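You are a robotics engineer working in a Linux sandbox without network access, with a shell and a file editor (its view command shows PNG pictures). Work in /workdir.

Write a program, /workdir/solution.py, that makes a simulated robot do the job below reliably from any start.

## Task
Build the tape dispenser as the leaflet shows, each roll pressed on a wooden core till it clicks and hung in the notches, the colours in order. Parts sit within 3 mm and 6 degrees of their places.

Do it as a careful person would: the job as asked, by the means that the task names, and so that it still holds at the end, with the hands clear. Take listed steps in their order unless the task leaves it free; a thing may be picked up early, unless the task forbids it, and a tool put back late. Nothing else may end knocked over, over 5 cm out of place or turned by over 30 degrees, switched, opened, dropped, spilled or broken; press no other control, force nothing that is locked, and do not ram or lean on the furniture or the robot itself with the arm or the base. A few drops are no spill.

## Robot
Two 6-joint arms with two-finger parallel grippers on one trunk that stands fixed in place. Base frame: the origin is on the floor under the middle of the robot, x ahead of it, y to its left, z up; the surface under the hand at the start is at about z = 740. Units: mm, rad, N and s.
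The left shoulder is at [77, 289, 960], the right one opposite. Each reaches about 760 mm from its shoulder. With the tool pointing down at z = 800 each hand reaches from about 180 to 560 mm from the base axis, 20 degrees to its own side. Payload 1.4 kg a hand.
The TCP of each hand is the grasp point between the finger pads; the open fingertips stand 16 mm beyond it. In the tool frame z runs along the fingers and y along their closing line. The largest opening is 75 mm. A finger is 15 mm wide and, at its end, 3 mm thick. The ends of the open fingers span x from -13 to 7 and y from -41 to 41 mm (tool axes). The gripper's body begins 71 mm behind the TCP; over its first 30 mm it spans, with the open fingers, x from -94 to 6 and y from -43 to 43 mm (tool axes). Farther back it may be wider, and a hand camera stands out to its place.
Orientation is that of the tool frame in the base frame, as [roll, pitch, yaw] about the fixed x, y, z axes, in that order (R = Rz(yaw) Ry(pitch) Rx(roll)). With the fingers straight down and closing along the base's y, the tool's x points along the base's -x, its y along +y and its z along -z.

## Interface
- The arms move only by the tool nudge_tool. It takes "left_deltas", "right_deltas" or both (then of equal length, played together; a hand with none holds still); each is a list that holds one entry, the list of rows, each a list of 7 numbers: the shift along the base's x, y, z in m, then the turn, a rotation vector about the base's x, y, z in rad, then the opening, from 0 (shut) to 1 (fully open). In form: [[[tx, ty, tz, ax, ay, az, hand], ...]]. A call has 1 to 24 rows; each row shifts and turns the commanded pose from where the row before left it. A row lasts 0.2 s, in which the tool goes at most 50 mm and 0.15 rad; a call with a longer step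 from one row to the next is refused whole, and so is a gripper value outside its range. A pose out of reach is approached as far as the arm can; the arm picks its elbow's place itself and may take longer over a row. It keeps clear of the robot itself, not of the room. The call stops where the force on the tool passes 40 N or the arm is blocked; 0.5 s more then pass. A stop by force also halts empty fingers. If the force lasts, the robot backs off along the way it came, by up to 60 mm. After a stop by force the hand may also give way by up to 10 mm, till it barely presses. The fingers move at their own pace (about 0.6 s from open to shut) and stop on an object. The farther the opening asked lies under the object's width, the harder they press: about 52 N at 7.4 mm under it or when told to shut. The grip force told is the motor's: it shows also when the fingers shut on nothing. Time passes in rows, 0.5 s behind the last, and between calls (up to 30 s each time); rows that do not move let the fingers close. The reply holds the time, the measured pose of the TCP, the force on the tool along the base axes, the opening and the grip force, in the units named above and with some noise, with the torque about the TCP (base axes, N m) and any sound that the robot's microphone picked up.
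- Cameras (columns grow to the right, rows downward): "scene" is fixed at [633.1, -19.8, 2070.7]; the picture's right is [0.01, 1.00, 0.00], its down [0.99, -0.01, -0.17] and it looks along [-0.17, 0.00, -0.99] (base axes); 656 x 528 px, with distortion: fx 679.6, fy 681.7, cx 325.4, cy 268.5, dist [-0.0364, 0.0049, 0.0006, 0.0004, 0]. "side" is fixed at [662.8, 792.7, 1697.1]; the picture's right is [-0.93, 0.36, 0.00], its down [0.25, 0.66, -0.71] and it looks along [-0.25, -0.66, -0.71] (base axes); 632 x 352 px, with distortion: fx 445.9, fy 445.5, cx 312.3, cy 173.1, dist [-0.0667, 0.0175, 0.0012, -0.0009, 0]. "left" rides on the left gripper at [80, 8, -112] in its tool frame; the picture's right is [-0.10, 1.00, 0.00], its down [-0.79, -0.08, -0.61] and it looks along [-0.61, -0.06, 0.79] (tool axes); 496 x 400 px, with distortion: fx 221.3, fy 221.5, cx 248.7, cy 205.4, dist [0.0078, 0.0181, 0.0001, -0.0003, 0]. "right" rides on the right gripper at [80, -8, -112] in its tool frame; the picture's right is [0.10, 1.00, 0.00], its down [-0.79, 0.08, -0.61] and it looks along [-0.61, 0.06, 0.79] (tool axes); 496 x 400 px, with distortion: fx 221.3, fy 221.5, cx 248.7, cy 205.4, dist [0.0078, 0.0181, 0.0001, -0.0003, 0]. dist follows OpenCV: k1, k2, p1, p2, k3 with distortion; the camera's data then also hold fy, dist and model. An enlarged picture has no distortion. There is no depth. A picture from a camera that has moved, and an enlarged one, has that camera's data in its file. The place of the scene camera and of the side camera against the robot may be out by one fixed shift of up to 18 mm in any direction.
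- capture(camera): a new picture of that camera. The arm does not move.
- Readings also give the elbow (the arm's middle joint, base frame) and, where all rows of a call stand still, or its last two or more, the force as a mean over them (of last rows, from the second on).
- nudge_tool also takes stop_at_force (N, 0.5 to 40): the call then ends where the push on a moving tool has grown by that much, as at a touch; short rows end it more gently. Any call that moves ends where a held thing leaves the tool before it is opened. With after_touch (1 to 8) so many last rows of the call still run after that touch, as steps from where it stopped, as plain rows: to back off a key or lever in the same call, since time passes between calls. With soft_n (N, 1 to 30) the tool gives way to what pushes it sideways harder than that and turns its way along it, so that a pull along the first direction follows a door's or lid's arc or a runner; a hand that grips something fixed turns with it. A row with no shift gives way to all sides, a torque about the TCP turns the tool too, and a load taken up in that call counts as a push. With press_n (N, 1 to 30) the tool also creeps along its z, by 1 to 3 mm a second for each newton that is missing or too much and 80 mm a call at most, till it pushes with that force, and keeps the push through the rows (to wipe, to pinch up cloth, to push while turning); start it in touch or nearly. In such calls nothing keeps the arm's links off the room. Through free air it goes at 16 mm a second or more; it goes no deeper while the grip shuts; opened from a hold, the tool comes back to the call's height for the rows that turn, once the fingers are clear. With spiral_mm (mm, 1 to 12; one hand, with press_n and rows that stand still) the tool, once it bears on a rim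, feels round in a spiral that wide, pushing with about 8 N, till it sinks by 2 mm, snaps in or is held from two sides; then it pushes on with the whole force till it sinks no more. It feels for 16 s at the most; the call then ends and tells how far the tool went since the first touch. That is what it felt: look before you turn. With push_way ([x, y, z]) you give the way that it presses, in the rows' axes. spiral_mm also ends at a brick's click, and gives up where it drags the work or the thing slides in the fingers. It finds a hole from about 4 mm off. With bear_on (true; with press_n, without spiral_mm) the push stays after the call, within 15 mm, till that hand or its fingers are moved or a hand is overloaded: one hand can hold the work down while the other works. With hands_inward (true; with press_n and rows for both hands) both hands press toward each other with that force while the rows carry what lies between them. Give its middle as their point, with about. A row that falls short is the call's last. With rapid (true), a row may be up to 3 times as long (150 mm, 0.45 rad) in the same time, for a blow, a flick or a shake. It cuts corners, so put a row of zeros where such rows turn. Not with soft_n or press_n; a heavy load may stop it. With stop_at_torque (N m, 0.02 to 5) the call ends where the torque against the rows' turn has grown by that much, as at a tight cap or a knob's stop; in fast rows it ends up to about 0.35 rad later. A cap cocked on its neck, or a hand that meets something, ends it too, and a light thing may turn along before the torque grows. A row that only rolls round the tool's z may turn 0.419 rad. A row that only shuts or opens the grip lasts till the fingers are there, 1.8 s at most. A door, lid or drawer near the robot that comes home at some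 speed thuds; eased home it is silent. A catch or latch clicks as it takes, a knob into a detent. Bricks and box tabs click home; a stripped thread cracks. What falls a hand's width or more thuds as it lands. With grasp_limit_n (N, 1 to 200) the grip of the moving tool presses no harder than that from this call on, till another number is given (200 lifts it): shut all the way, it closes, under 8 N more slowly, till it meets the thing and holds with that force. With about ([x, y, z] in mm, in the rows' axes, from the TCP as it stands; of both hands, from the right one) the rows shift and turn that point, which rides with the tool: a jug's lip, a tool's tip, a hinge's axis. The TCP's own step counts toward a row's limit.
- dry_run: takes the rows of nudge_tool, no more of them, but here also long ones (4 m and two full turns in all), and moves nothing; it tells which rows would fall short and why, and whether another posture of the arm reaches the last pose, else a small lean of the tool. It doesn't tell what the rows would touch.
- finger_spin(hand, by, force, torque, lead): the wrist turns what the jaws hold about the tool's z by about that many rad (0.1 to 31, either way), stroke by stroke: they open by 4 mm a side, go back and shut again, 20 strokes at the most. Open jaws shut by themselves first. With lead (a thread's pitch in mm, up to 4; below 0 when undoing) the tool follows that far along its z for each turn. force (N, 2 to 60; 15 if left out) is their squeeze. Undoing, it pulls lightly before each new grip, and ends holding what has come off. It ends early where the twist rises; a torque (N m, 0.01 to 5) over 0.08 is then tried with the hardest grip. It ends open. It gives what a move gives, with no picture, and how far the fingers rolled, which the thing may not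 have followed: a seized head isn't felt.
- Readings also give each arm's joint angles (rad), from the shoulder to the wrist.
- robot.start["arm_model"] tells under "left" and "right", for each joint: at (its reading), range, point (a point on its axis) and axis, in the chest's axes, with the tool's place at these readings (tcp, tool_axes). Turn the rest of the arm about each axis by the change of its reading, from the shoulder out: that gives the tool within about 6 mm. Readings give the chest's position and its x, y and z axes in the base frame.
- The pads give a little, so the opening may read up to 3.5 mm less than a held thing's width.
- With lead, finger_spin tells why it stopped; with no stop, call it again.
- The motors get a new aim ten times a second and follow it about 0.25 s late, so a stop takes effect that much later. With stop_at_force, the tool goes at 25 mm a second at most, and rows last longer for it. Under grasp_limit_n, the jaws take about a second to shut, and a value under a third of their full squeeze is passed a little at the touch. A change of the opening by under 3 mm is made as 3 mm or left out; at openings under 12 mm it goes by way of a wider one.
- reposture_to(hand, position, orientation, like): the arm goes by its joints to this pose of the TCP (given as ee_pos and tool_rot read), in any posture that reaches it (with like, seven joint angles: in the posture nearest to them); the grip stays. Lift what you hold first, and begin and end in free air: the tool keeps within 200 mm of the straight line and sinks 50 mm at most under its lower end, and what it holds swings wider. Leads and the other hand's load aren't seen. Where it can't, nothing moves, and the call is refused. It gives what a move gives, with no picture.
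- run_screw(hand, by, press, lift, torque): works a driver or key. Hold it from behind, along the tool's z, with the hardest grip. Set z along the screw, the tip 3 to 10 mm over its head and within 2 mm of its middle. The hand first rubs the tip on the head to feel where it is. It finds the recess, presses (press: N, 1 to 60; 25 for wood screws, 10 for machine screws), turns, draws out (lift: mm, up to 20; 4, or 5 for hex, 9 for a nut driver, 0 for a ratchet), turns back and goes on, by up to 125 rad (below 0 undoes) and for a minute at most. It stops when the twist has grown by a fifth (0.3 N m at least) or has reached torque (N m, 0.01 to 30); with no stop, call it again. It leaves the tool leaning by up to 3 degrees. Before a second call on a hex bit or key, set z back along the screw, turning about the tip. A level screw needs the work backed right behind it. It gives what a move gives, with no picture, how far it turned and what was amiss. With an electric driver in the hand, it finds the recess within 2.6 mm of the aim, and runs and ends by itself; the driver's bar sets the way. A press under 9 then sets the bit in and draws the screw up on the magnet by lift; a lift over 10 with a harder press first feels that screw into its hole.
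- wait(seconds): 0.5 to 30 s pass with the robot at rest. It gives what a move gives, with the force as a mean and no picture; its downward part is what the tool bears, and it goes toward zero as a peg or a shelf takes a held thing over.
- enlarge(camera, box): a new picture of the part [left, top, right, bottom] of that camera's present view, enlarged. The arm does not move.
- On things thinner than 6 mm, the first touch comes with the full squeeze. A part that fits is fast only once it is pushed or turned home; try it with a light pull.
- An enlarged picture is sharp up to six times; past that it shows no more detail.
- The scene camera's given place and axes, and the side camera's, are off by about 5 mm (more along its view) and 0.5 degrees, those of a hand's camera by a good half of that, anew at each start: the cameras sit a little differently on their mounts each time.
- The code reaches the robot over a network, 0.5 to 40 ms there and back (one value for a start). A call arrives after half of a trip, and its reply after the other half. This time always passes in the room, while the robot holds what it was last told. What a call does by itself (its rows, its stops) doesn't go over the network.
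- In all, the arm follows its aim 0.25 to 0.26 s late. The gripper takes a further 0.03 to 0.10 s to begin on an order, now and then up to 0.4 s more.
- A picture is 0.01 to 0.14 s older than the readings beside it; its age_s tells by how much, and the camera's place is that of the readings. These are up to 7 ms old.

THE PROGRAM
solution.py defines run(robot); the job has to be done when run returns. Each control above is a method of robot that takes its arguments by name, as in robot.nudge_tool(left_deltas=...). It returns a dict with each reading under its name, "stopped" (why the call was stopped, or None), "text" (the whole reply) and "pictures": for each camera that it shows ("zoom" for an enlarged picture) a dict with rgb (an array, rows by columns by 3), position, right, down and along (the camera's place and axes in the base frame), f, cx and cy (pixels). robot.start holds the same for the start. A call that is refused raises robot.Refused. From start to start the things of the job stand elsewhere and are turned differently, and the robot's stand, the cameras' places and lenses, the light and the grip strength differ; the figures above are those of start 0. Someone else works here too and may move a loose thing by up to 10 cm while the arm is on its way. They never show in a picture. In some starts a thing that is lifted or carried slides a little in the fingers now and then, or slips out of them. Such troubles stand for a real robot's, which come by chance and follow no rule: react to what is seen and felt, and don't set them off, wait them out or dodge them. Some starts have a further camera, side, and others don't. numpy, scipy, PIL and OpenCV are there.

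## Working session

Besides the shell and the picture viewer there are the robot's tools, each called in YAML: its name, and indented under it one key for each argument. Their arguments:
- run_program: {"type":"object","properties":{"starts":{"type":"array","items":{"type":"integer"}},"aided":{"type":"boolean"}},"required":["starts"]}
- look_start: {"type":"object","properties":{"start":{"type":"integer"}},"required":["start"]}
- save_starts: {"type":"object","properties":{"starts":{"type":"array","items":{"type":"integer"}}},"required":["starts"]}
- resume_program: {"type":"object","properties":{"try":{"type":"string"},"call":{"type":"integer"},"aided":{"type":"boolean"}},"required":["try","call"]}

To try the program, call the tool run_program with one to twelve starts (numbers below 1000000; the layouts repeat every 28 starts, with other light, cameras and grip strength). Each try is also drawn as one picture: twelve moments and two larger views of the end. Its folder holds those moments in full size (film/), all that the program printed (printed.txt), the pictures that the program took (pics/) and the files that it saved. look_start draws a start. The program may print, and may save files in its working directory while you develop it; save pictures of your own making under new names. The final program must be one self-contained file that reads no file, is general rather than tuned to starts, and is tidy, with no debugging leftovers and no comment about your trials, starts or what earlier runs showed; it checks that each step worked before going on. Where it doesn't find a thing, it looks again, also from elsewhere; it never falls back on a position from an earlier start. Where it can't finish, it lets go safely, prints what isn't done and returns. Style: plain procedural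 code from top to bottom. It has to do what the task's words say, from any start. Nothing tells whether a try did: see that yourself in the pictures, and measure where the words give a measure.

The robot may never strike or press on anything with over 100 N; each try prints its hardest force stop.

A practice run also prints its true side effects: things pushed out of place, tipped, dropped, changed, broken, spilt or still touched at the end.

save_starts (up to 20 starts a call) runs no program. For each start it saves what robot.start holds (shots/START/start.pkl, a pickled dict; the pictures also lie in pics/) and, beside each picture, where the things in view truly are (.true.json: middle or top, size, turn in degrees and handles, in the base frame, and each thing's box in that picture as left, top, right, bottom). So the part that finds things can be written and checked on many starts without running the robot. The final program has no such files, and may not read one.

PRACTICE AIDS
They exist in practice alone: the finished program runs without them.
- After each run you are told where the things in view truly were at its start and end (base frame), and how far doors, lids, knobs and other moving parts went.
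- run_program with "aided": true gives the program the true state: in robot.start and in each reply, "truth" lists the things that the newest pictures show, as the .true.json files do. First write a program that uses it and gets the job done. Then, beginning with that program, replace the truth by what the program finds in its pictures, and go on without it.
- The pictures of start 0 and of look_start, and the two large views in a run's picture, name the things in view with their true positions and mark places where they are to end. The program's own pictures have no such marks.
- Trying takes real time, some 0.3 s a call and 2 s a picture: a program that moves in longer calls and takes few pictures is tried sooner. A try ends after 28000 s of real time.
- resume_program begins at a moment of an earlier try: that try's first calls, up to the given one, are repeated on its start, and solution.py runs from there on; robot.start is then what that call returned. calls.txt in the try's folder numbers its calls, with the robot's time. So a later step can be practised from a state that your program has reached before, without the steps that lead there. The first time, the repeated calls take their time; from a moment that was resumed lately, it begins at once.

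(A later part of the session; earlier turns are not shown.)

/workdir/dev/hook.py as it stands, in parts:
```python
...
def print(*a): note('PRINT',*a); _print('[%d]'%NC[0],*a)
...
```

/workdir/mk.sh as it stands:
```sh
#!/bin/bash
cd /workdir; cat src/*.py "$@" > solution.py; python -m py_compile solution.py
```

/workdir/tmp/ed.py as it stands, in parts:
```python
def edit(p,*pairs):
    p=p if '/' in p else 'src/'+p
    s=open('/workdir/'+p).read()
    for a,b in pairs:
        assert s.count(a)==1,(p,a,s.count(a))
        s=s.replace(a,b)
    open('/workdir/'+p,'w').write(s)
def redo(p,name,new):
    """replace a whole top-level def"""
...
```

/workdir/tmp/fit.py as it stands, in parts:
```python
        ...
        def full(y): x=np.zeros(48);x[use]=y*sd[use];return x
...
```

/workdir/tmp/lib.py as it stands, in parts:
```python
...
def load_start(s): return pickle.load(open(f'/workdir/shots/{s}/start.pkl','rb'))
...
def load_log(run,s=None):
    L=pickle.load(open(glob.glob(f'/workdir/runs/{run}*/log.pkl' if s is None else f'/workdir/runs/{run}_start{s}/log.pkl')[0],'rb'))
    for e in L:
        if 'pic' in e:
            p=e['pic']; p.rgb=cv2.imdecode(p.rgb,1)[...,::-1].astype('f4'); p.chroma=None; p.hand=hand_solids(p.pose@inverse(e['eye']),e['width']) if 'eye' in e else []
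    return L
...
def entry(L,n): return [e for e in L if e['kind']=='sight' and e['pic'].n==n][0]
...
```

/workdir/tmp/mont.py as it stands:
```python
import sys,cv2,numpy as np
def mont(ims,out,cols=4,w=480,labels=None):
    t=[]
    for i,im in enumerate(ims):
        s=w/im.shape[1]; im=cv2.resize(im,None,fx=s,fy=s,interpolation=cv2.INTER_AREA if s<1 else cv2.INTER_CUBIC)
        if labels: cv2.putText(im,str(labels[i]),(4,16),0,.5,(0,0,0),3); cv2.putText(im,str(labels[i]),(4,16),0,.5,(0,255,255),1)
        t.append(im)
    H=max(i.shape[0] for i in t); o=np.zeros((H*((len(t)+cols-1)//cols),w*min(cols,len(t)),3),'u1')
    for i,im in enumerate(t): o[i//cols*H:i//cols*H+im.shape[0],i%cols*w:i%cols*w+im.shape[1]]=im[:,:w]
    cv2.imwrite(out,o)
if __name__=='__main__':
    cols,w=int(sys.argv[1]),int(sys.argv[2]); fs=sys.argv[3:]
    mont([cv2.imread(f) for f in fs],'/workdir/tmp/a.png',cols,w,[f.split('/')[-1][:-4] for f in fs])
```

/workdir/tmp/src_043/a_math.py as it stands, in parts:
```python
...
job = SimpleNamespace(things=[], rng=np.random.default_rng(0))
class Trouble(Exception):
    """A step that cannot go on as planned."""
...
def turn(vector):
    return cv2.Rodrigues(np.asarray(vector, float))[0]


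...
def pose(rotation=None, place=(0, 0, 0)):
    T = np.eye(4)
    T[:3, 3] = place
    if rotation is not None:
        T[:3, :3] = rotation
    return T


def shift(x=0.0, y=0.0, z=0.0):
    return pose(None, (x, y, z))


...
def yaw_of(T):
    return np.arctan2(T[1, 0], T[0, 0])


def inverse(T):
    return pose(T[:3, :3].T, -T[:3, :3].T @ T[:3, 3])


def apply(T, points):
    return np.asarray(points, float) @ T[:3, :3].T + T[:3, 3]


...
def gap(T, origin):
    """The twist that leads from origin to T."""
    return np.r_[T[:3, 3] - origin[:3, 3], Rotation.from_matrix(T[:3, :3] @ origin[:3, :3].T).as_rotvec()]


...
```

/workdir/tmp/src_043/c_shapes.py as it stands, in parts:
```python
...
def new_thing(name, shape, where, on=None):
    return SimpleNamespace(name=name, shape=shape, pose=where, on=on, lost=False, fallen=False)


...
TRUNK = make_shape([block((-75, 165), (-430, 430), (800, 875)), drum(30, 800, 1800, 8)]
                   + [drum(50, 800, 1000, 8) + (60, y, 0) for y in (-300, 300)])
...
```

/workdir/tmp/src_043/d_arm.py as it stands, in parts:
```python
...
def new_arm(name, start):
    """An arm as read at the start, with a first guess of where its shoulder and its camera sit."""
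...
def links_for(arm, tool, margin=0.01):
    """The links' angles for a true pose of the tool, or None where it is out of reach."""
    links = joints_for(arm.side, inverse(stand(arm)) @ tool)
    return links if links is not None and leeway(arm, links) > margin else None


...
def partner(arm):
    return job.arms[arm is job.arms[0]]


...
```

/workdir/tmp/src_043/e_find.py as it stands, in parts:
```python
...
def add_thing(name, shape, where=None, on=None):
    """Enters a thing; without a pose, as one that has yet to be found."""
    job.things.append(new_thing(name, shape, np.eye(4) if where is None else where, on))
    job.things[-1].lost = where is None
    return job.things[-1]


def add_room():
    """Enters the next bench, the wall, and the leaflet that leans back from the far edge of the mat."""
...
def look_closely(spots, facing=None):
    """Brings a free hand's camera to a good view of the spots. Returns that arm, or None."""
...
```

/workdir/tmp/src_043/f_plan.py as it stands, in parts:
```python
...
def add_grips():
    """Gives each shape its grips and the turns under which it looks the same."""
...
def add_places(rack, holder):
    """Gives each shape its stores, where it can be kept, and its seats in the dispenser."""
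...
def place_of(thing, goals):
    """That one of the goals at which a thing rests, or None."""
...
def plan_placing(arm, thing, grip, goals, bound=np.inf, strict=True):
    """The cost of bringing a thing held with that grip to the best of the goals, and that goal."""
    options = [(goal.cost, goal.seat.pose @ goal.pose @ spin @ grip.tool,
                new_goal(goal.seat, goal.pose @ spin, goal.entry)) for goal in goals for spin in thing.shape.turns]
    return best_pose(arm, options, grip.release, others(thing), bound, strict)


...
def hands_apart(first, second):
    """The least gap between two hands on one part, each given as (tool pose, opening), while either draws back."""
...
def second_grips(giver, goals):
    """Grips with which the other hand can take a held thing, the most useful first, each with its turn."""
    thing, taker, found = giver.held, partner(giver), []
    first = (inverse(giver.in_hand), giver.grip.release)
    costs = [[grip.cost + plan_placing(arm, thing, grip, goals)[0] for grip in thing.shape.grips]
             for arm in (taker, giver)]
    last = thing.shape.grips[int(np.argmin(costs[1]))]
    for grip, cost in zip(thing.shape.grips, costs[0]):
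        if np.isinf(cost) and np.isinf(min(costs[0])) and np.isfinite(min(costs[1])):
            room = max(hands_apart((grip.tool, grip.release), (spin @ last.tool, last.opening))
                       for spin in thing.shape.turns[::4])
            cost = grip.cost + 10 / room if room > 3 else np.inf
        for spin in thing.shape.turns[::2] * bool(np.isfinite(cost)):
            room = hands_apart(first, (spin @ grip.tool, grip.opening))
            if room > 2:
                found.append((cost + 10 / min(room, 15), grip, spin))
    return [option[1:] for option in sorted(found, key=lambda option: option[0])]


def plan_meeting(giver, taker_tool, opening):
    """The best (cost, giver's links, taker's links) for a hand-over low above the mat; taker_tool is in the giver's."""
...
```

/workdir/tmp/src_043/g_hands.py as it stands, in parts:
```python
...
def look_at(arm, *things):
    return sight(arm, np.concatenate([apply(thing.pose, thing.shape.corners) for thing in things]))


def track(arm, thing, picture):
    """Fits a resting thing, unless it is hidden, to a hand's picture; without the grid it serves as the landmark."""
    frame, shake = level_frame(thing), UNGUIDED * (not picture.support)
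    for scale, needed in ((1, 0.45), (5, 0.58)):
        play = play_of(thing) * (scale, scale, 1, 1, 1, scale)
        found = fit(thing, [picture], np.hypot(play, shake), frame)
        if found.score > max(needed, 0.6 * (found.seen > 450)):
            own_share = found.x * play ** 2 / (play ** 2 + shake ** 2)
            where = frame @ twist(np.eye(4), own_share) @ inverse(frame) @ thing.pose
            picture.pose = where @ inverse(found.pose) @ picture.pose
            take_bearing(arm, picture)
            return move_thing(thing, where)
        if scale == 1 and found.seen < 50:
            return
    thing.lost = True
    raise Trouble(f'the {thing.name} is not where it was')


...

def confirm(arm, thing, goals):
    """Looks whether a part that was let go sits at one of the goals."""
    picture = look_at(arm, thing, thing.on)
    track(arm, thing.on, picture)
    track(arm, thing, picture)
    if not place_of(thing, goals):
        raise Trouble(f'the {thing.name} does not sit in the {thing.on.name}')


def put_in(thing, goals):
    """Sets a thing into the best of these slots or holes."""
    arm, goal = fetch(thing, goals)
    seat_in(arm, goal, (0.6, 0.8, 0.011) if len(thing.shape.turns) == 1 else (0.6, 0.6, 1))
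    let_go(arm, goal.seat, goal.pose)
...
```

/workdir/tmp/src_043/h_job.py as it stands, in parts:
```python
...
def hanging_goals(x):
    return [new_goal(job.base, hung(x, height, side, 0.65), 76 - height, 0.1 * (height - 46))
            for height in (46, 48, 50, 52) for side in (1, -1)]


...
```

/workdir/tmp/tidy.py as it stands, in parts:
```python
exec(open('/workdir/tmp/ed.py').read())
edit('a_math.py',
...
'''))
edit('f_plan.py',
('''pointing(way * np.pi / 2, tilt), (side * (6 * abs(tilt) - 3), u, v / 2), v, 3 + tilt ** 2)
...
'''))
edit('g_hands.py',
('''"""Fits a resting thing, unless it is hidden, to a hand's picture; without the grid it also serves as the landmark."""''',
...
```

```bash
cd /workdir; cat > tmp/seen.py <<'EOF'
import re,glob,sys,numpy as np,collections
np.set_printoptions(precision=1,suppress=True,linewidth=200)
R=collections.defaultdict(list)
for f in sorted(sum((glob.glob(f'/workdir/runs/{r}_*/debug.txt') for r in sys.argv[1:]),[])):
    L=open(f).read().split('\n'); ctx=''; n=0
    for i,l in enumerate(L):
        m=re.match(r'\s*(confirm|line_up|pick|inspect|hand_over|drag|put_down|search\w*|look_again|find_\w+) ',l)
        if m: ctx=m[1]
        m=re.match(r'    sight (\d+) \w+ n=(\d+)',l)
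        if m: n=int(m[1]); sup=int(m[2])
        m=re.match(r'      fit ([a-z ]+) ([\d.]+)/(\d+) \[(.*?) \| (.*?)\] \+- \[(.*?)\] ?(?:ERR \[(.*?)\])?',l)
        if m and ctx in('confirm','line_up','pick','inspect','drag','put_down'):
            held=any(L[i+k].startswith('      hold') for k in(1,2) if i+k<len(L)) and not L[i+1].startswith('    sight')
            if held: continue
            name=m[1].split()[-1]
            R[name,ctx].append((f.split('/')[-2],n,sup,float(m[2]),int(m[3]),np.array(m[4].split(),float),np.array(m[7].split(),float) if m[7] else np.full(3,np.nan)))
for k,v in sorted(R.items()):
    s=np.array([x[4] for x in v]); sc=np.array([x[3] for x in v]); sh=np.array([np.linalg.norm(x[5][:2]) for x in v])
    print(k,len(v),'seen pct',np.percentile(s,[0,1,5,25,50]),'score pct',np.percentile(sc,[0,1,5,50]).round(2).tolist(),'shift pct',np.percentile(sh,[50,95,99,100]))
print()
for k,v in sorted(R.items()):
    for x in v:
        if x[3]>.45 and (x[4]<50 and np.linalg.norm(x[5][:2])>1.5 or np.linalg.norm(x[6][:2])>2.6): print(k,*x)
EOF
python tmp/seen.py 035 042 044
```

```text
('base', 'confirm') 366 seen pct [  0.   13.4 113.8 246.2 344. ] score pct [0.0, 0.32, 0.69, 0.81] shift pct [0.2 0.9 1.3 5.8]
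('base', 'inspect') 73 seen pct [ 78.  124.8 163.4 250.  358. ] score pct [0.75, 0.76, 0.79, 0.84] shift pct [0.2 0.9 1.  1.1]
('base', 'line_up') 1271 seen pct [  0.   57.1 172.5 281.5 369. ] score pct [0.0, 0.58, 0.74, 0.82] shift pct [0.1 0.6 0.9 4.4]
('base', 'pick') 64 seen pct [662.  664.5 685.9 747.5 784.5] score pct [0.22, 0.31, 0.76, 0.85] shift pct [ 0.2  1.9 25.1 27.7]
('cheek', 'confirm') 187 seen pct [239. 261. 269. 283. 297.] score pct [0.38, 0.52, 0.65, 0.71] shift pct [1.1 1.4 1.6 4.2]
('cheek', 'inspect') 22 seen pct [185.  185.  186.1 225.  233. ] score pct [0.72, 0.72, 0.72, 0.8] shift pct [0.9 3.3 3.5 3.5]
('cheek', 'pick') 360 seen pct [204. 228. 231. 235. 238.] score pct [0.55, 0.63, 0.65, 0.7] shift pct [0.2 0.5 0.8 1.2]
('core', 'confirm') 118 seen pct [117.  117.5 122.  124.  125. ] score pct [0.56, 0.59, 0.66, 0.71] shift pct [1.  1.3 1.4 1.4]
('core', 'inspect') 8 seen pct [25.  25.1 25.4 34.2 43. ] score pct [0.52, 0.52, 0.52, 0.61] shift pct [0.7 1.4 1.5 1.5]
('core', 'pick') 383 seen pct [  0.   0.   0.  53. 124.] score pct [0.0, 0.0, 0.0, 0.71] shift pct [ 0.2  0.9  3.1 22.5]
('jig', 'confirm') 121 seen pct [135.  136.6 164.  224.  244. ] score pct [0.83, 0.84, 0.84, 0.88] shift pct [0.1 0.2 0.3 0.4]
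('jig', 'inspect') 20 seen pct [ 81.   88.2 117.1 145.  194. ] score pct [0.61, 0.63, 0.73, 0.82] shift pct [0.2 0.6 0.6 0.6]
('jig', 'line_up') 881 seen pct [ 79.  123.4 162.  198.  223. ] score pct [0.62, 0.71, 0.8, 0.87] shift pct [0.1 0.3 0.4 0.7]
('rail', 'confirm') 36 seen pct [150.  156.3 173.2 210.8 232.5] score pct [0.77, 0.77, 0.79, 0.83] shift pct [0.5 0.9 1.  1. ]
('rail', 'inspect') 2 seen pct [109. 109. 109. 109. 109.] score pct [0.75, 0.75, 0.75, 0.75] shift pct [0.5 0.5 0.5 0.5]
('rail', 'pick') 72 seen pct [ 99.  106.1 116.8 142.5 153.5] score pct [0.74, 0.75, 0.76, 0.8] shift pct [0.4 0.9 1.  1.1]
('roll', 'confirm') 147 seen pct [41.  63.4 72.  78.5 92. ] score pct [0.57, 0.57, 0.67, 0.72] shift pct [1.1 2.  2.4 6.2]
('roll', 'drag') 24 seen pct [172.  172.  173.8 187.  195.5] score pct [0.22, 0.22, 0.24, 0.84] shift pct [ 1.  17.3 34.8 39.5]
('roll', 'inspect') 10 seen pct [ 67.   67.2  67.9  91.  102. ] score pct [0.64, 0.64, 0.64, 0.67] shift pct [0.4 0.8 0.8 0.8]
('roll', 'pick') 303 seen pct [136.  195.1 211.2 241.  246. ] score pct [0.16, 0.24, 0.78, 0.84] shift pct [ 0.1  0.8  9.8 31.5]

('base', 'confirm') 044_start1014 552 134 0.49 18 [5.7 1.  0. ] [ 5.   0.6 -0.2]
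('cheek', 'confirm') 035_start292 192 1690 0.52 275 [-4.1  1.1  0. ] [-5.4  0.4 -0.2]
('cheek', 'inspect') 035_start294 112 1366 0.74 223 [ 1.5 -0.8  3.3] [ 2.7 -0.2  1.1]
('cheek', 'inspect') 035_start294 112 1366 0.73 222 [ 1.9 -0.4  3.6] [ 2.7 -0.4  1.7]
('core', 'pick') 035_start302 296 1113 0.53 28 [-1.4  1.6  0. ] [-1.2  1.2 -0.1]
('roll', 'pick') 042_start447 208 0 0.82 232 [-0.4 -3.3 -0.8] [ 3.1  0.2 -0.3]
```

```bash
cd /workdir; cat runs/043_start1015/printed.txt; ls runs/043_start1015 runs/043_start1015/film; awk '{print $4}' runs/043_start1015/calls.txt | cut -c1 | tr -d '\n' | fold -w 100; echo; ls runs/043_start1015/pics/*.png | wc -l; cat runs/043_start1015/pics/060_zoom.json 2>/dev/null| head -c 600; ls runs/043_start1015/pics | sed -n 100,110p
```

```text
mishap: the cheek does not go into the base
the dispenser is built
runs/043_start1015:
calls.txt
film
film.png
pics
printed.txt
solution.py

runs/043_start1015/film:
00_0s.png
01_49s.png
02_90s.png
03_133s.png
04_229s.png
05_321s.png
06_496s.png
07_684s.png
08_894s.png
09_1060s.png
10_1247s.png
11_1452s.png
rnnrnceeeeeenncncnnncncncnncnncncnnnncncnncnncncncnncncnnnennnncnnenennnnrennenennnnnennnennnenennnn
nennenenennnnennneennenennnennnenennnnnnnennenennnnnnennennnennnenennnnnennenenennnnennnneennnenennn
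ennnenennnnnnennenennnennnnennnneennnenennnnenenennnnenennnennennnnennneennennnennnnenennnnnnnennnne
nennnnnnnennnnneeeeeennenennnnnnnennnnnnennnnennnneennnenennnnenenennnnnnnnennennennnnenennnnnnnennn
nnnnnennennnnennnneennnennnnnennnnenennnennennnennnenennnnnennenennrnnnnnennnnennneennenennnnnnennne
nnnnnenennnenenennnnnennnennenennnnenenenenennnnnnencnnnenenennnnnennenennnennnennnnnenennnenenennnn
nnnennnnennnennenennnenenenennnennnnnnencnnnenenennnnnennenennnnnennnennnnnnenennnnnenenennnnnennnen
nenennnnnennnenenenennnnnencnnnenenennnnnnnenenennnnnnnennnnnnnnennnennnnnenennnnnnennenenennnennene
nnnnenenenenennnnnencnnnenenennnnnennenennnnnnnennnenneeeeee
250
161_zoom.png
170_zoom.json
170_zoom.png
174_zoom.json
174_zoom.png
176_zoom.json
176_zoom.png
183_zoom.json
183_zoom.png
186_zoom.json
186_zoom.png
```

View /workdir/runs/043_start1015/film.png

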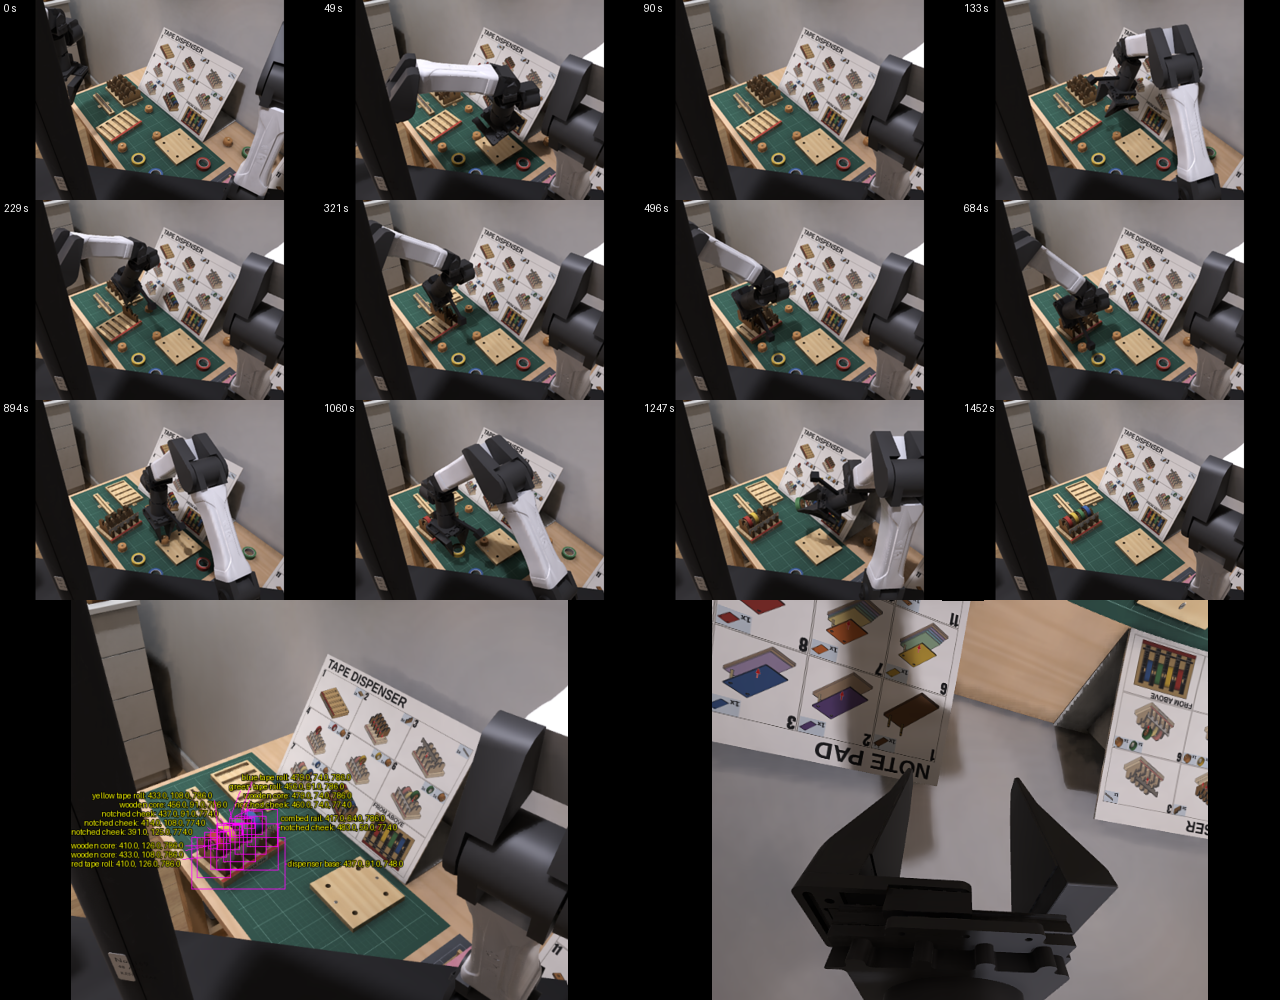

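```bash
cd /workdir; python - <<'EOF'
import sys,glob; sys.path.insert(0,'tmp')
from mont import mont
import cv2
fs=sorted(glob.glob('runs/043_start1015/pics/*_zoom.png'))
fs=[f for f in fs if 140<int(f.split('/')[-1][:3])<400]
print([f.split('/')[-1][:3] for f in fs])
fs=fs[::2][:42]
mont([cv2.imread(f) for f in fs],'tmp/a.png',7,250,[f.split('/')[-1][:3] for f in fs])
EOF
grep -n enlarge runs/043_start1015/calls.txt | sed -n 25,110p | awk '{printf "%s ",$1}' | sed 's/[0-9]*://g'
```

```text
['144', '145', '148', '150', '155', '159', '161', '170', '174', '176', '183', '186', '191', '195', '197', '204', '207', '209', '211', '217', '222', '223', '228', '230', '234', '238', '241', '248', '251', '253', '258', '263', '268', '269', '274', '276', '281', '283', '285', '291', '293', '297', '300', '305', '310', '311', '314', '318', '323', '325', '334', '339', '341', '349', '356', '357', '358', '359', '360', '361', '364', '366', '374', '382', '387', '392', '393', '398']
124 128 132 134 142 145 147 154 157 161 165 167 173 176 178 180 185 190 191 195 197 201 205 207 214 217 219 223 228 233 234 238 240 245 247 249 254 256 260 263 268 272 273 276 280 285 287 295 300 302 310 316 317 318 319 320 321 324 326 334 341 346 351 352 356 358 363 365 367 376 379 382 387 389 397 406 409 414 419 420 424 430 435 437 441 444 
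```

View /workdir/tmp/a.png

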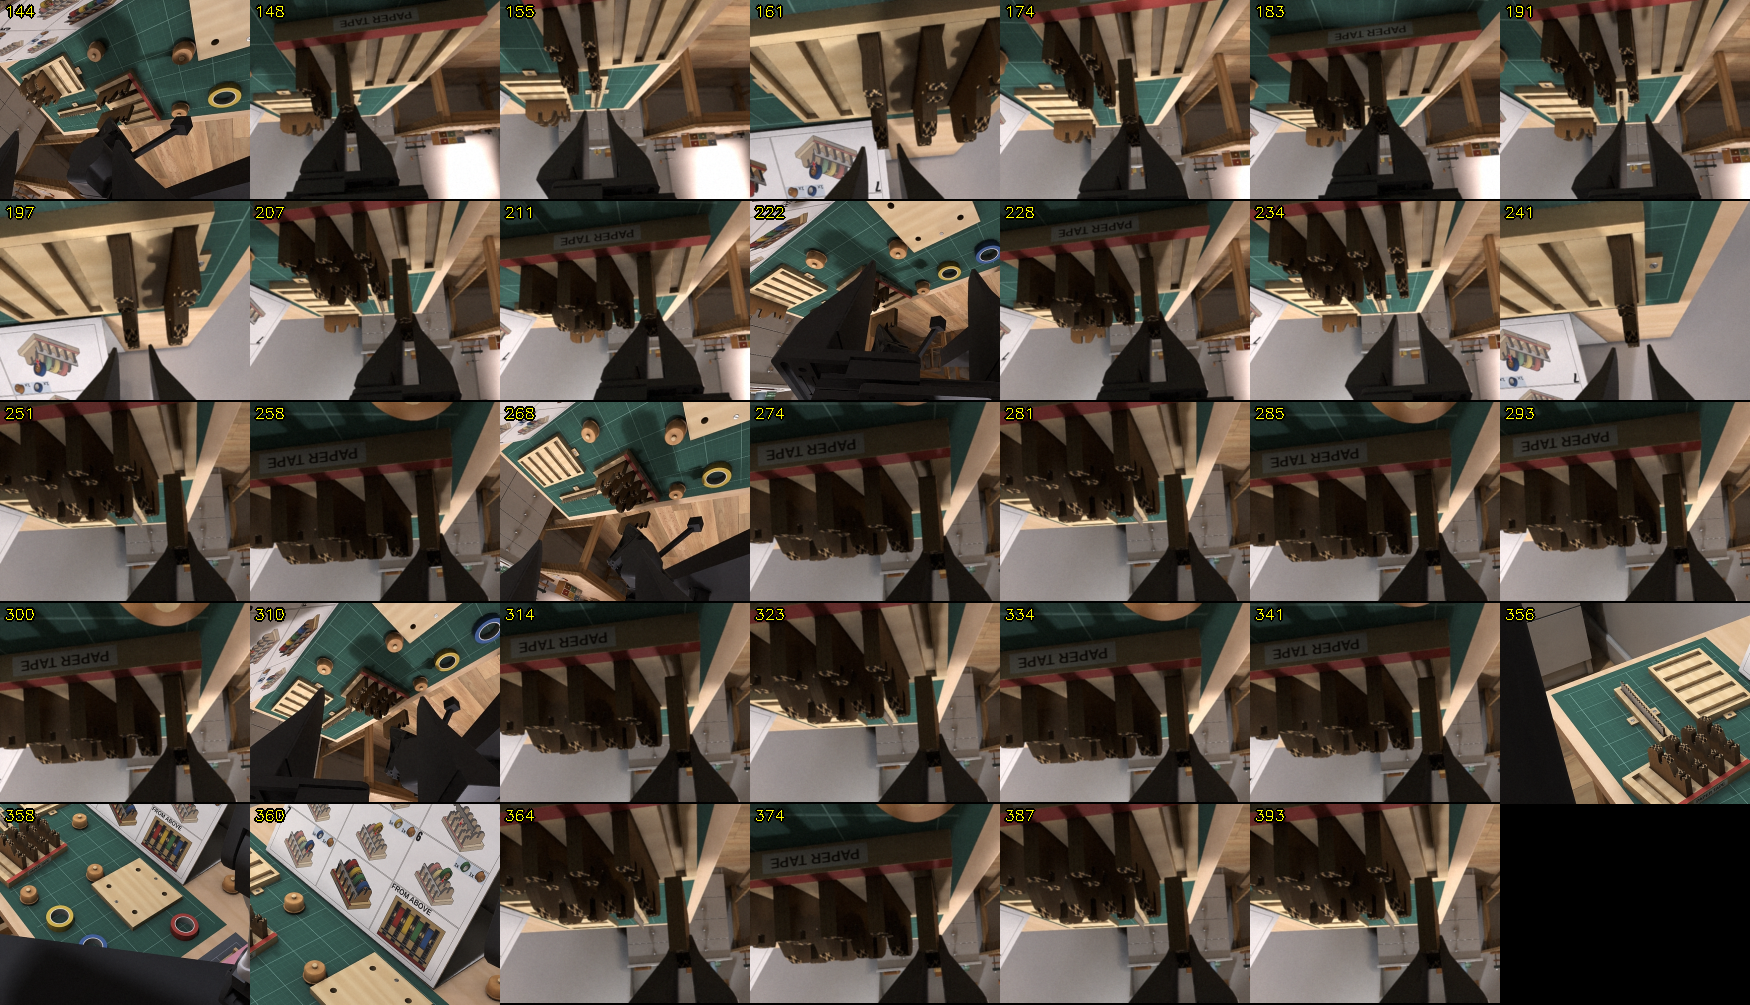

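```bash
cd /workdir; cat tmp/t_plan.py | head -50; grep -n "hand_over\|pick .*roll\|-> tilt" runs/044_start503/debug.txt | sed -n 8,40p
```

```text
exec(open('/workdir/tmp/lib.py').read())
def world(s):
    st=load_start(s); B=bench_truth(s); I=inverse(B)
    job.things=[]; job.trunk, job.mat = add_thing('trunk', TRUNK, I), new_thing('mat', None, np.eye(4))
    job.arms=[new_arm(n,st) for n in('left','right')]
    for a in job.arms: a.motors=a.rest.copy(); a.shoulder=I@shift(z=740)@a.shoulder
    add_room(B,[]); lf=job.things[-2]; lf.pose=flat(300,258); job.things[-1].pose=shift(y=258)
    job.jig=add_thing('jig',JIG,flat(494.4,180)); rack=add_thing('rack',RACK,flat(109.7,180.2)); h=add_thing('holder',HOLDER,flat(125,70))
    job.cheeks=[add_thing('cheek', CHEEK, rack.pose @ shift(x, 0, FLOOR), rack) for x in RACK_SLOTS]
    job.rail=add_thing('rail',RAIL,h.pose@shift(z=FLOOR),h); job.cores=[]; R={}
    for t in truths(s):
        c=apply(I,t['centre']); n=t['name']
        if 'base' in n: job.base=add_thing('base',BASE,flat(c[0],c[1],np.radians(t['yaw'])-yaw_of(B)))
        if 'core' in n:
            T=shift(*c)
            if t['tilt']:
                d=c[:2]-(494.4,180); k=np.argmax(np.abs(d)); w=np.zeros(3); w[k]=np.sign(d[k]); T=pose(turn(np.cross((0,0,1),w)*np.radians(t['tilt'])),c)
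            job.cores.append(add_thing('core',CORE,T@shift(z=-14)))
        if 'roll' in n: R[n.split()[0]]=add_thing(n,ROLLS[n.split()[0]],flat(*c[:2]))
        if n=='leaflet': lf.pose=flat(c[0],c[1]-96)
    job.rolls=[R[c] for c in TAPES]; add_grips(); add_places(rack,h)
def tell(p):
    return '--' if p[1] is None else '%s%d/%.1f'%(p[1].name[0].upper(),np.degrees(np.arccos(-p[2].tool[2,2])),p[0])
if __name__=='__main__':
  for s in [int(a) for a in sys.argv[1:]] or range(28):
    t0=time.time(); world(s); o=['%2d %4d (%d,%d) y%4d'%(s,np.degrees(yaw_of(bench_truth(s))),*job.base.pose[:2,3],np.degrees(yaw_of(job.base.pose)))]
    for c,x in list(zip(job.cheeks,SLOTS))[::-1]:
        g=[new_goal(job.base,shift(x,0,SLOT_FLOOR),8)]; o.append(tell(plan_pick(c,g))); c.pose=job.base.pose@g[0].pose
    g=[new_goal(job.base,shift(0,RAIL_SLOT,SLOT_FLOOR+RAIL_SEAT),15)]; o.append('rail '+tell(plan_pick(job.rail,g))); job.rail.pose=job.base.pose@g[0].pose
    o.append('cores')
    for c in job.cores:
        if c.pose[2,3]<6: o.append(tell(plan_pick(c,[new_goal(job.jig,shift(*h,7),5) for h in HOLES])))
    o.append('rolls')
    for c in job.rolls: o.append(tell(plan_pick(c,[new_goal(job.jig,shift(*h,13.5),16) for h in HOLES])))
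    o.append('hang'); sp=new_thing('sp',SPOOLS['red'],np.eye(4))
    for x in(-43.5,43.5):
        g=[new_goal(job.base,shift(x,NOTCH,SLOT_FLOOR+v)@pose(ry(sd*np.pi/2))@shift(z=-14),30,.1*(v-46)) for v in(46,49,52) for sd in(1,-1)]
        o.append('/'.join('%.1f'%min(plan_placing(a,sp,gr,g)[0] for gr in sp.shape.grips) for a in job.arms))
    print(' '.join(o),'%.0fs'%(time.time()-t0))
246:   -> tilt 18 w 46.5 in-hand [0.7 0.0 0.1 | 0.0 -0.1 -0.0]
283:  hand_over right  (call 213, t 422, real 1114)
337:   -> tilt 0 w 29.7 in-hand [-0.1 -0.1 0.4 | 0.0 -0.0 -0.0]
391:  pick yellow roll left  (call 290, t 578, real 1316)
400:   -> tilt 9 w 46.5 in-hand [1.1 -0.0 1.0 | -0.0 -0.1 -0.0]
432:  hand_over left  (call 320, t 634, real 1379)
437:  hand_over left  (call 329, t 650, real 1411)
466:  pick yellow roll right  (call 349, t 688, real 1468)
476:   -> tilt 30 w 45.8 in-hand [0.3 -0.0 0.1 | 0.0 0.2 -0.0]
515:   -> tilt 0 w 29.7 in-hand [0.7 0.0 0.3 | 0.0 0.1 0.0]
540:  pick green roll right  (call 403, t 790, real 1584)
549:   -> tilt 0 w 46.2 in-hand [-0.3 -0.0 -0.4 | 0.0 -0.2 -0.0]
581:  hand_over right  (call 427, t 822, real 1630)
635:   -> tilt 19 w 29.7 in-hand [-1.0 0.0 -1.6 | -0.0 0.1 0.0]
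660:  pick blue roll left  (call 476, t 912, real 1757)
669:   -> tilt 10 w 46.2 in-hand [-0.4 -0.0 -0.6 | -0.0 -0.5 -0.0]
703:  hand_over left  (call 504, t 957, real 1815)
```

```bash
cd /workdir; cat > tmp/restore.py <<'EOF'
exec(open('/workdir/tmp/lib.py').read())
def restore(L,n,s):
    "rebuild job state at sight n"
    e=entry(L,n); st=load_start(s%28); job.things=[]
    names=[x[0] for x in e['things']]; P={x[0]:x[2] for x in e['things']}
    job.trunk,job.mat=add_thing('trunk',TRUNK,P['trunk']),new_thing('mat',None,np.eye(4))
    job.arms=[new_arm(k,st) for k in('left','right')]
    for a in job.arms:
        a.motors=a.rest.copy(); a.shoulder=P['trunk']@shift(z=740)@a.shoulder
        a.eye=[x for x in L if x['kind']=='sight' and x['cam']==a.name][-1]['eye']
    add_room(); job.leaflet.pose=P['leaflet']; add_grips()
    for k,sh,p in e['things']:
        if sh and k not in('trunk','leaflet'): add_thing(k,eval(sh),p)
    by=lambda k:[t for t in job.things if k in t.name]
    job.jig,job.base,job.rail=by('jig')[0],by('base')[0],by('rail')[0]; job.cheeks,job.cores,job.rolls=by('cheek'),by('core'),by('roll')
    add_places(by('rack')[0],by('holder')[0])
    arm=[a for a in job.arms if a.name==e['cam']][0]
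    arm.motors=links_for(arm,e['pic'].pose@inverse(e['eye']),-1)-arm.link_fit[:6]; arm.width=e['width']
    if e['held']:
        tool=e['pic'].pose@inverse(e['eye'])
        arm.held=min(by(e['held']),key=lambda t:np.linalg.norm(t.pose[:3,3]-tool[:3,3])); arm.in_hand=e['in_hand']
        arm.grip=min(arm.held.shape.grips,key=lambda g:np.linalg.norm(gap(arm.in_hand@g.tool,np.eye(4))*(1,1,1,50,50,50)))
    return arm
EOF
cat > tmp/ho.py <<'EOF'
exec(open('/workdir/tmp/restore.py').read())
for run,s,n,x in(('044',503,320,-14.5),('044',1019,376,-14.5)):
    L=load_log(run,s); arm=restore(L,n,s); goals=hanging_goals(x); th=arm.held
    print(s,arm.name,th.name,gap(arm.in_hand@arm.grip.tool,np.eye(4)),'tilt',np.degrees(np.arccos(-arm.grip.tool[2,2])), arm.grip.tool[:3,2])
    print([[round(g.cost+plan_placing(a,th,g,goals)[0],2) for g in th.shape.grips[-3:]] for a in(partner(arm),arm)])
    t=time.time(); G=second_grips(arm,goals); print(len(G),time.time()-t)
    for g,spin in G[:30]:
        print([g is k for k in th.shape.grips].index(True),round(np.degrees(yaw_of(spin))),round(hands_apart((inverse(arm.in_hand),arm.grip.release),(spin@g.tool,g.opening)),1),plan_meeting(arm,arm.in_hand@spin@g.tool,g.opening)[0])
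EOF
python tmp/ho.py
```

```text
503 left yellow roll [ 1.15 -0.    1.01 -0.   -0.   -0.  ] tilt 10.000000000000012 [-0.17  0.   -0.98]
[[np.float64(inf), np.float64(0.9), np.float64(0.85)], [np.float64(1.24), np.float64(0.37), np.float64(0.27)]]
14 3.560224771499634
14 100 17.9 1.9653952541378596
14 80 14.5 1.0510955148363128
13 -100 17.9 0.8174945053568204
13 -80 14.5 0.606344091352338
14 120 13.1 1.0842495199682516
13 -120 13.1 0.9314071735332144
14 140 9.0 1.044379036434191
13 -140 9.0 0.8507556414618322
14 60 8.4 1.1465368965645037
13 -60 8.4 0.6152103401108882
14 -80 4.3 1.0514665915449537
13 80 4.3 0.6469901155280225
14 160 2.2 1.9836993467757305
13 -160 2.2 inf
1019 left yellow roll [-0.12 -0.   -1.58 -0.   -0.    0.  ] tilt 10.000000000000012 [ 0.17  0.   -0.98]
[[np.float64(inf), inf, inf], [np.float64(1.32), np.float64(0.46), np.float64(0.41)]]
0 3.006182909011841
```

```bash
cd /workdir; cat > tmp/ho2.py <<'EOF'
exec(open('/workdir/tmp/restore.py').read())
for run,s,n,x in(('044',1019,376,-14.5),):
    L=load_log(run,s); arm=restore(L,n,s); goals=hanging_goals(x); th=arm.held; G=th.shape.grips
    print(np.array([[g.cost+plan_placing(a,th,g,goals)[0] for g in G] for a in(partner(arm),arm)]))
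    for last in G[-2:]:
      for g in G[::2]+G[-2:]:
        print([g is k for k in G].index(True),np.array([hands_apart((g.tool,g.release),(spin@last.tool,last.opening)) for spin in th.shape.turns[::2]]).round().astype(int))
    print()
    for g in G:
        print([g is k for k in G].index(True),np.array([hands_apart((inverse(arm.in_hand),arm.grip.release),(spin@g.tool,g.opening)) for spin in th.shape.turns[::2]]).round().astype(int))
EOF
python tmp/ho2.py
```

```text
[[0.65 0.48  inf  inf  inf  inf  inf  inf  inf  inf  inf  inf  inf  inf  inf]
 [0.72 0.59  inf  inf  inf  inf  inf  inf  inf 1.71 1.08 1.19 1.32 0.46 0.41]]
0 [ -4 -10 -23 -31 -27 -21 -14  -6  -4   0   6  11  15  20  16  11   4  -3]
2 [ -4  -7  -9 -11  -9 -11 -10  -5  -4  -3   3   9  14  19  14  10   2  -3]
4 [-3 -4 -4  2  8 -1 -4 -4 -4 -3 -3  6 12 18 11  5 -3 -3]
6 [-4 -3  1  8 15  7  0 -3 -3 -4 -4  0  8 15  6 -3 -4 -4]
8 [ -3   0   7  13  18  13   6  -2  -3  -4  -4 -14 -19 -19  -6  -4  -4  -4]
10 [ -3   3   9  13  19  14   9   0  -3  -4  -5 -12 -37 -40 -26 -26  -6  -4]
12 [ -3   4   9  15  19  15  10   3  -3  -4  -7 -17 -40 -50 -30 -42  -6  -4]
14 [ 17  15  12   9   5 -24 -41 -65 -56 -57 -51 -31 -42  -2   4   8  11  14]
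13 [-70 -51 -60 -41  -2   5   8  11  14  17  14  11   8   5  -2 -41 -60 -51]
14 [ 17  15  12   9   5 -24 -41 -65 -56 -57 -51 -31 -42  -2   4   8  11  14]
0 [ -4  -3   4  11  16  20  15  11   6   0  -4  -6 -14 -21 -27 -31 -23 -10]
2 [ -4  -3   2  10  14  19  14   9   3  -3  -4  -5 -10 -11  -9 -11  -9  -7]
4 [-3 -3 -3  5 11 18 12  6 -3 -3 -4 -4 -4 -1  8  2 -4 -4]
6 [-4 -4 -4 -3  6 15  8  0 -4 -4 -3 -3  0  7 15  8  1 -3]
8 [ -3  -4  -4  -4  -6 -19 -19 -14  -4  -4  -3  -2   6  13  18  13   7   0]
10 [ -3  -4  -6 -26 -26 -40 -37 -12  -5  -4  -3   0   9  14  19  13   9   3]
12 [ -3  -4  -6 -42 -30 -50 -40 -17  -7  -4  -3   3  10  15  19  15   9   4]
14 [-70 -51 -60 -41  -2   5   8  11  14  17  14  11   8   5  -2 -41 -60 -51]
13 [ 17  14  11   8   4  -2 -42 -31 -51 -57 -56 -65 -41 -24   5   9  12  15]
14 [-70 -51 -60 -41  -2   5   8  11  14  17  14  11   8   5  -2 -41 -60 -51]

0 [-60 -52 -48 -45 -42 -39 -36 -33 -31 -34 -31 -33 -36 -39 -42 -45 -48 -52]
1 [-58 -55 -54 -52 -51 -50 -51 -53 -54 -56 -54 -53 -51 -50 -51 -52 -54 -55]
2 [-57 -53 -48 -45 -44 -44 -46 -49 -53 -60 -53 -49 -46 -44 -44 -45 -48 -53]
3 [-52 -52 -47 -44 -43 -43 -45 -48 -53 -57 -53 -48 -45 -43 -43 -44 -47 -52]
4 [-67 -55 -42 -40 -42 -42 -43 -47 -52 -52 -52 -47 -43 -42 -42 -40 -42 -55]
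5 [-70 -67 -65 -63 -62 -60 -58 -55 -54 -53 -54 -55 -58 -60 -62 -63 -65 -67]
6 [-65 -65 -63 -62 -62 -63 -62 -64 -67 -70 -67 -64 -62 -63 -62 -62 -63 -65]
7 [-51 -50 -47 -51 -54 -55 -57 -61 -65 -70 -65 -61 -57 -55 -54 -51 -47 -50]
8 [-53 -42 -40 -44 -49 -49 -45 -46 -50 -55 -50 -46 -45 -49 -49 -44 -40 -42]
9 [-53 -38 -32 -36 -41 -46 -51 -48 -46 -55 -46 -48 -51 -46 -41 -36 -32 -38]
10 [-58 -34 -26 -30 -34 -39 -43 -47 -49 -51 -49 -47 -43 -39 -34 -30 -26 -34]
11 [-60 -31 -26 -23 -27 -32 -36 -39 -41 -43 -41 -39 -36 -32 -27 -23 -26 -31]
12 [-60 -28 -28 -24 -23 -24 -29 -32 -34 -34 -34 -32 -29 -24 -23 -24 -28 -28]
13 [-3 -4 -2  6 11  3 -3 -3 -4 -4 -4  3 10 16  9  1 -4 -4]
14 [-3 -4 -4  1  9 16 10  3 -4 -4 -4 -3 -3  3 11  6 -2 -4]
```

```bash
cd /workdir; cat > tmp/fix44.py <<'EOF'
exec(open('/workdir/tmp/ed.py').read())
edit('g_hands.py',
('''        if found.score > max(needed, 0.6 * (found.seen > 450)):
''','''        if found.score > (needed if 50 < found.seen < 450 else 0.6):
'''),
('''        if scale == 1 and found.seen < 50:''','''        if scale == 1 and found.seen <= 50:'''))
redo('g_hands.py','confirm','''
def confirm(arm, thing, goals):
    """Looks whether a part that was let go sits at one of the goals; if it seems not to, once more from elsewhere."""
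    for again in (False, True):
        if again:
            arm = look_closely(apply(thing.on.pose, thing.on.shape.skin)) or arm
        picture = look_at(arm, thing, thing.on)
        track(arm, thing.on, picture)
        track(arm, thing, picture)
        if place_of(thing, goals):
            return
    raise Trouble(f'the {thing.name} does not sit in the {thing.on.name}')
''')
edit('f_plan.py',
('''    """Grips with which the other hand can take a held thing, the most useful first, each with its turn."""
''','''    """Grips with which the other hand can take a held thing, the most useful first, each with its turn.

    Last come those that only serve to hand the thing back in a better grip.
    """
'''),
('''        if np.isinf(cost) and np.isinf(min(costs[0])) and np.isfinite(min(costs[1])):''','''        if np.isinf(cost) and np.isfinite(min(costs[1])):'''),
('''cost = grip.cost + 10 / room if room > 3 else np.inf''','''cost = 20 + grip.cost + 10 / room if room > 3 else np.inf'''))
EOF
python tmp/fix44.py; python tmp/ho.py; sed -n '/^def second_grips/,/^def plan_meeting/p' src/f_plan.py; sed -n '/^def track/,/^def pinched/p' src/g_hands.py
```

```text
503 left yellow roll [ 1.15 -0.    1.01 -0.   -0.   -0.  ] tilt 10.000000000000012 [-0.17  0.   -0.98]
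[[np.float64(inf), np.float64(0.9), np.float64(0.85)], [np.float64(1.24), np.float64(0.37), np.float64(0.27)]]
14 4.038348436355591
14 100 17.9 1.9653952541378596
14 80 14.5 1.0510955148363128
13 -100 17.9 0.8174945053568204
13 -80 14.5 0.606344091352338
14 120 13.1 1.0842495199682516
13 -120 13.1 0.9314071735332144
14 140 9.0 1.044379036434191
13 -140 9.0 0.8507556414618322
14 60 8.4 1.1465368965645037
13 -60 8.4 0.6152103401108882
14 -80 4.3 1.0514665915449537
13 80 4.3 0.6469901155280225
14 160 2.2 1.9836993467757305
13 -160 2.2 inf
1019 left yellow roll [-0.12 -0.   -1.58 -0.   -0.    0.  ] tilt 10.000000000000012 [ 0.17  0.   -0.98]
[[np.float64(inf), inf, inf], [np.float64(1.32), np.float64(0.46), np.float64(0.41)]]
14 3.442300796508789
13 -100 15.6 0.6452531440070806
14 100 15.6 0.739907592394789
13 80 11.4 0.5448694178135227
14 -80 11.4 2.225006307510159
13 -120 10.0 0.9618640504623177
13 -80 9.4 0.6692280621178214
14 120 10.0 inf
14 80 9.4 inf
13 60 5.5 0.6382698711803511
14 -60 5.5 inf
13 100 3.0 0.5229167692893812
14 -100 3.0 1.142145297543816
13 -140 2.6 1.6819084346890654
14 140 2.6 0.7239946738886094
def second_grips(giver, goals):
    """Grips with which the other hand can take a held thing, the most useful first, each with its turn.

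    Last come those that only serve to hand the thing back in a better grip.
    """
    thing, taker, found = giver.held, partner(giver), []
    first = (inverse(giver.in_hand), giver.grip.release)
    costs = [[grip.cost + plan_placing(arm, thing, grip, goals)[0] for grip in thing.shape.grips]
             for arm in (taker, giver)]
    last = thing.shape.grips[int(np.argmin(costs[1]))]
    for grip, cost in zip(thing.shape.grips, costs[0]):
        if np.isinf(cost) and np.isfinite(min(costs[1])):
            room = max(hands_apart((grip.tool, grip.release), (spin @ last.tool, last.opening))
                       for spin in thing.shape.turns[::4])
            cost = 20 + grip.cost + 10 / room if room > 3 else np.inf
        for spin in thing.shape.turns[::2] * bool(np.isfinite(cost)):
            room = hands_apart(first, (spin @ grip.tool, grip.opening))
            if room > 2:
                found.append((cost + 10 / min(room, 15), grip, spin))
    return [option[1:] for option in sorted(found, key=lambda option: option[0])]


def plan_meeting(giver, taker_tool, opening):
def track(arm, thing, picture):
    """Fits a resting thing, unless it is hidden, to a hand's picture; without the grid it serves as the landmark."""
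    frame, shake = level_frame(thing), UNGUIDED * (not picture.support)
    for scale, needed in ((1, 0.45), (5, 0.58)):
        play = play_of(thing) * (scale, scale, 1, 1, 1, scale)
        found = fit(thing, [picture], np.hypot(play, shake), frame)
        if found.score > (needed if 50 < found.seen < 450 else 0.6):
            own_share = found.x * play ** 2 / (play ** 2 + shake ** 2)
            where = frame @ twist(np.eye(4), own_share) @ inverse(frame) @ thing.pose
            picture.pose = where @ inverse(found.pose) @ picture.pose
            take_bearing(arm, picture)
            return move_thing(thing, where)
        if scale == 1 and found.seen <= 50:
            return
    thing.lost = True
    raise Trouble(f'the {thing.name} is not where it was')


def pinched(arm):
```

```bash
cd /workdir; ./mk.sh dev/hook.py
```

```text
(no output)
```

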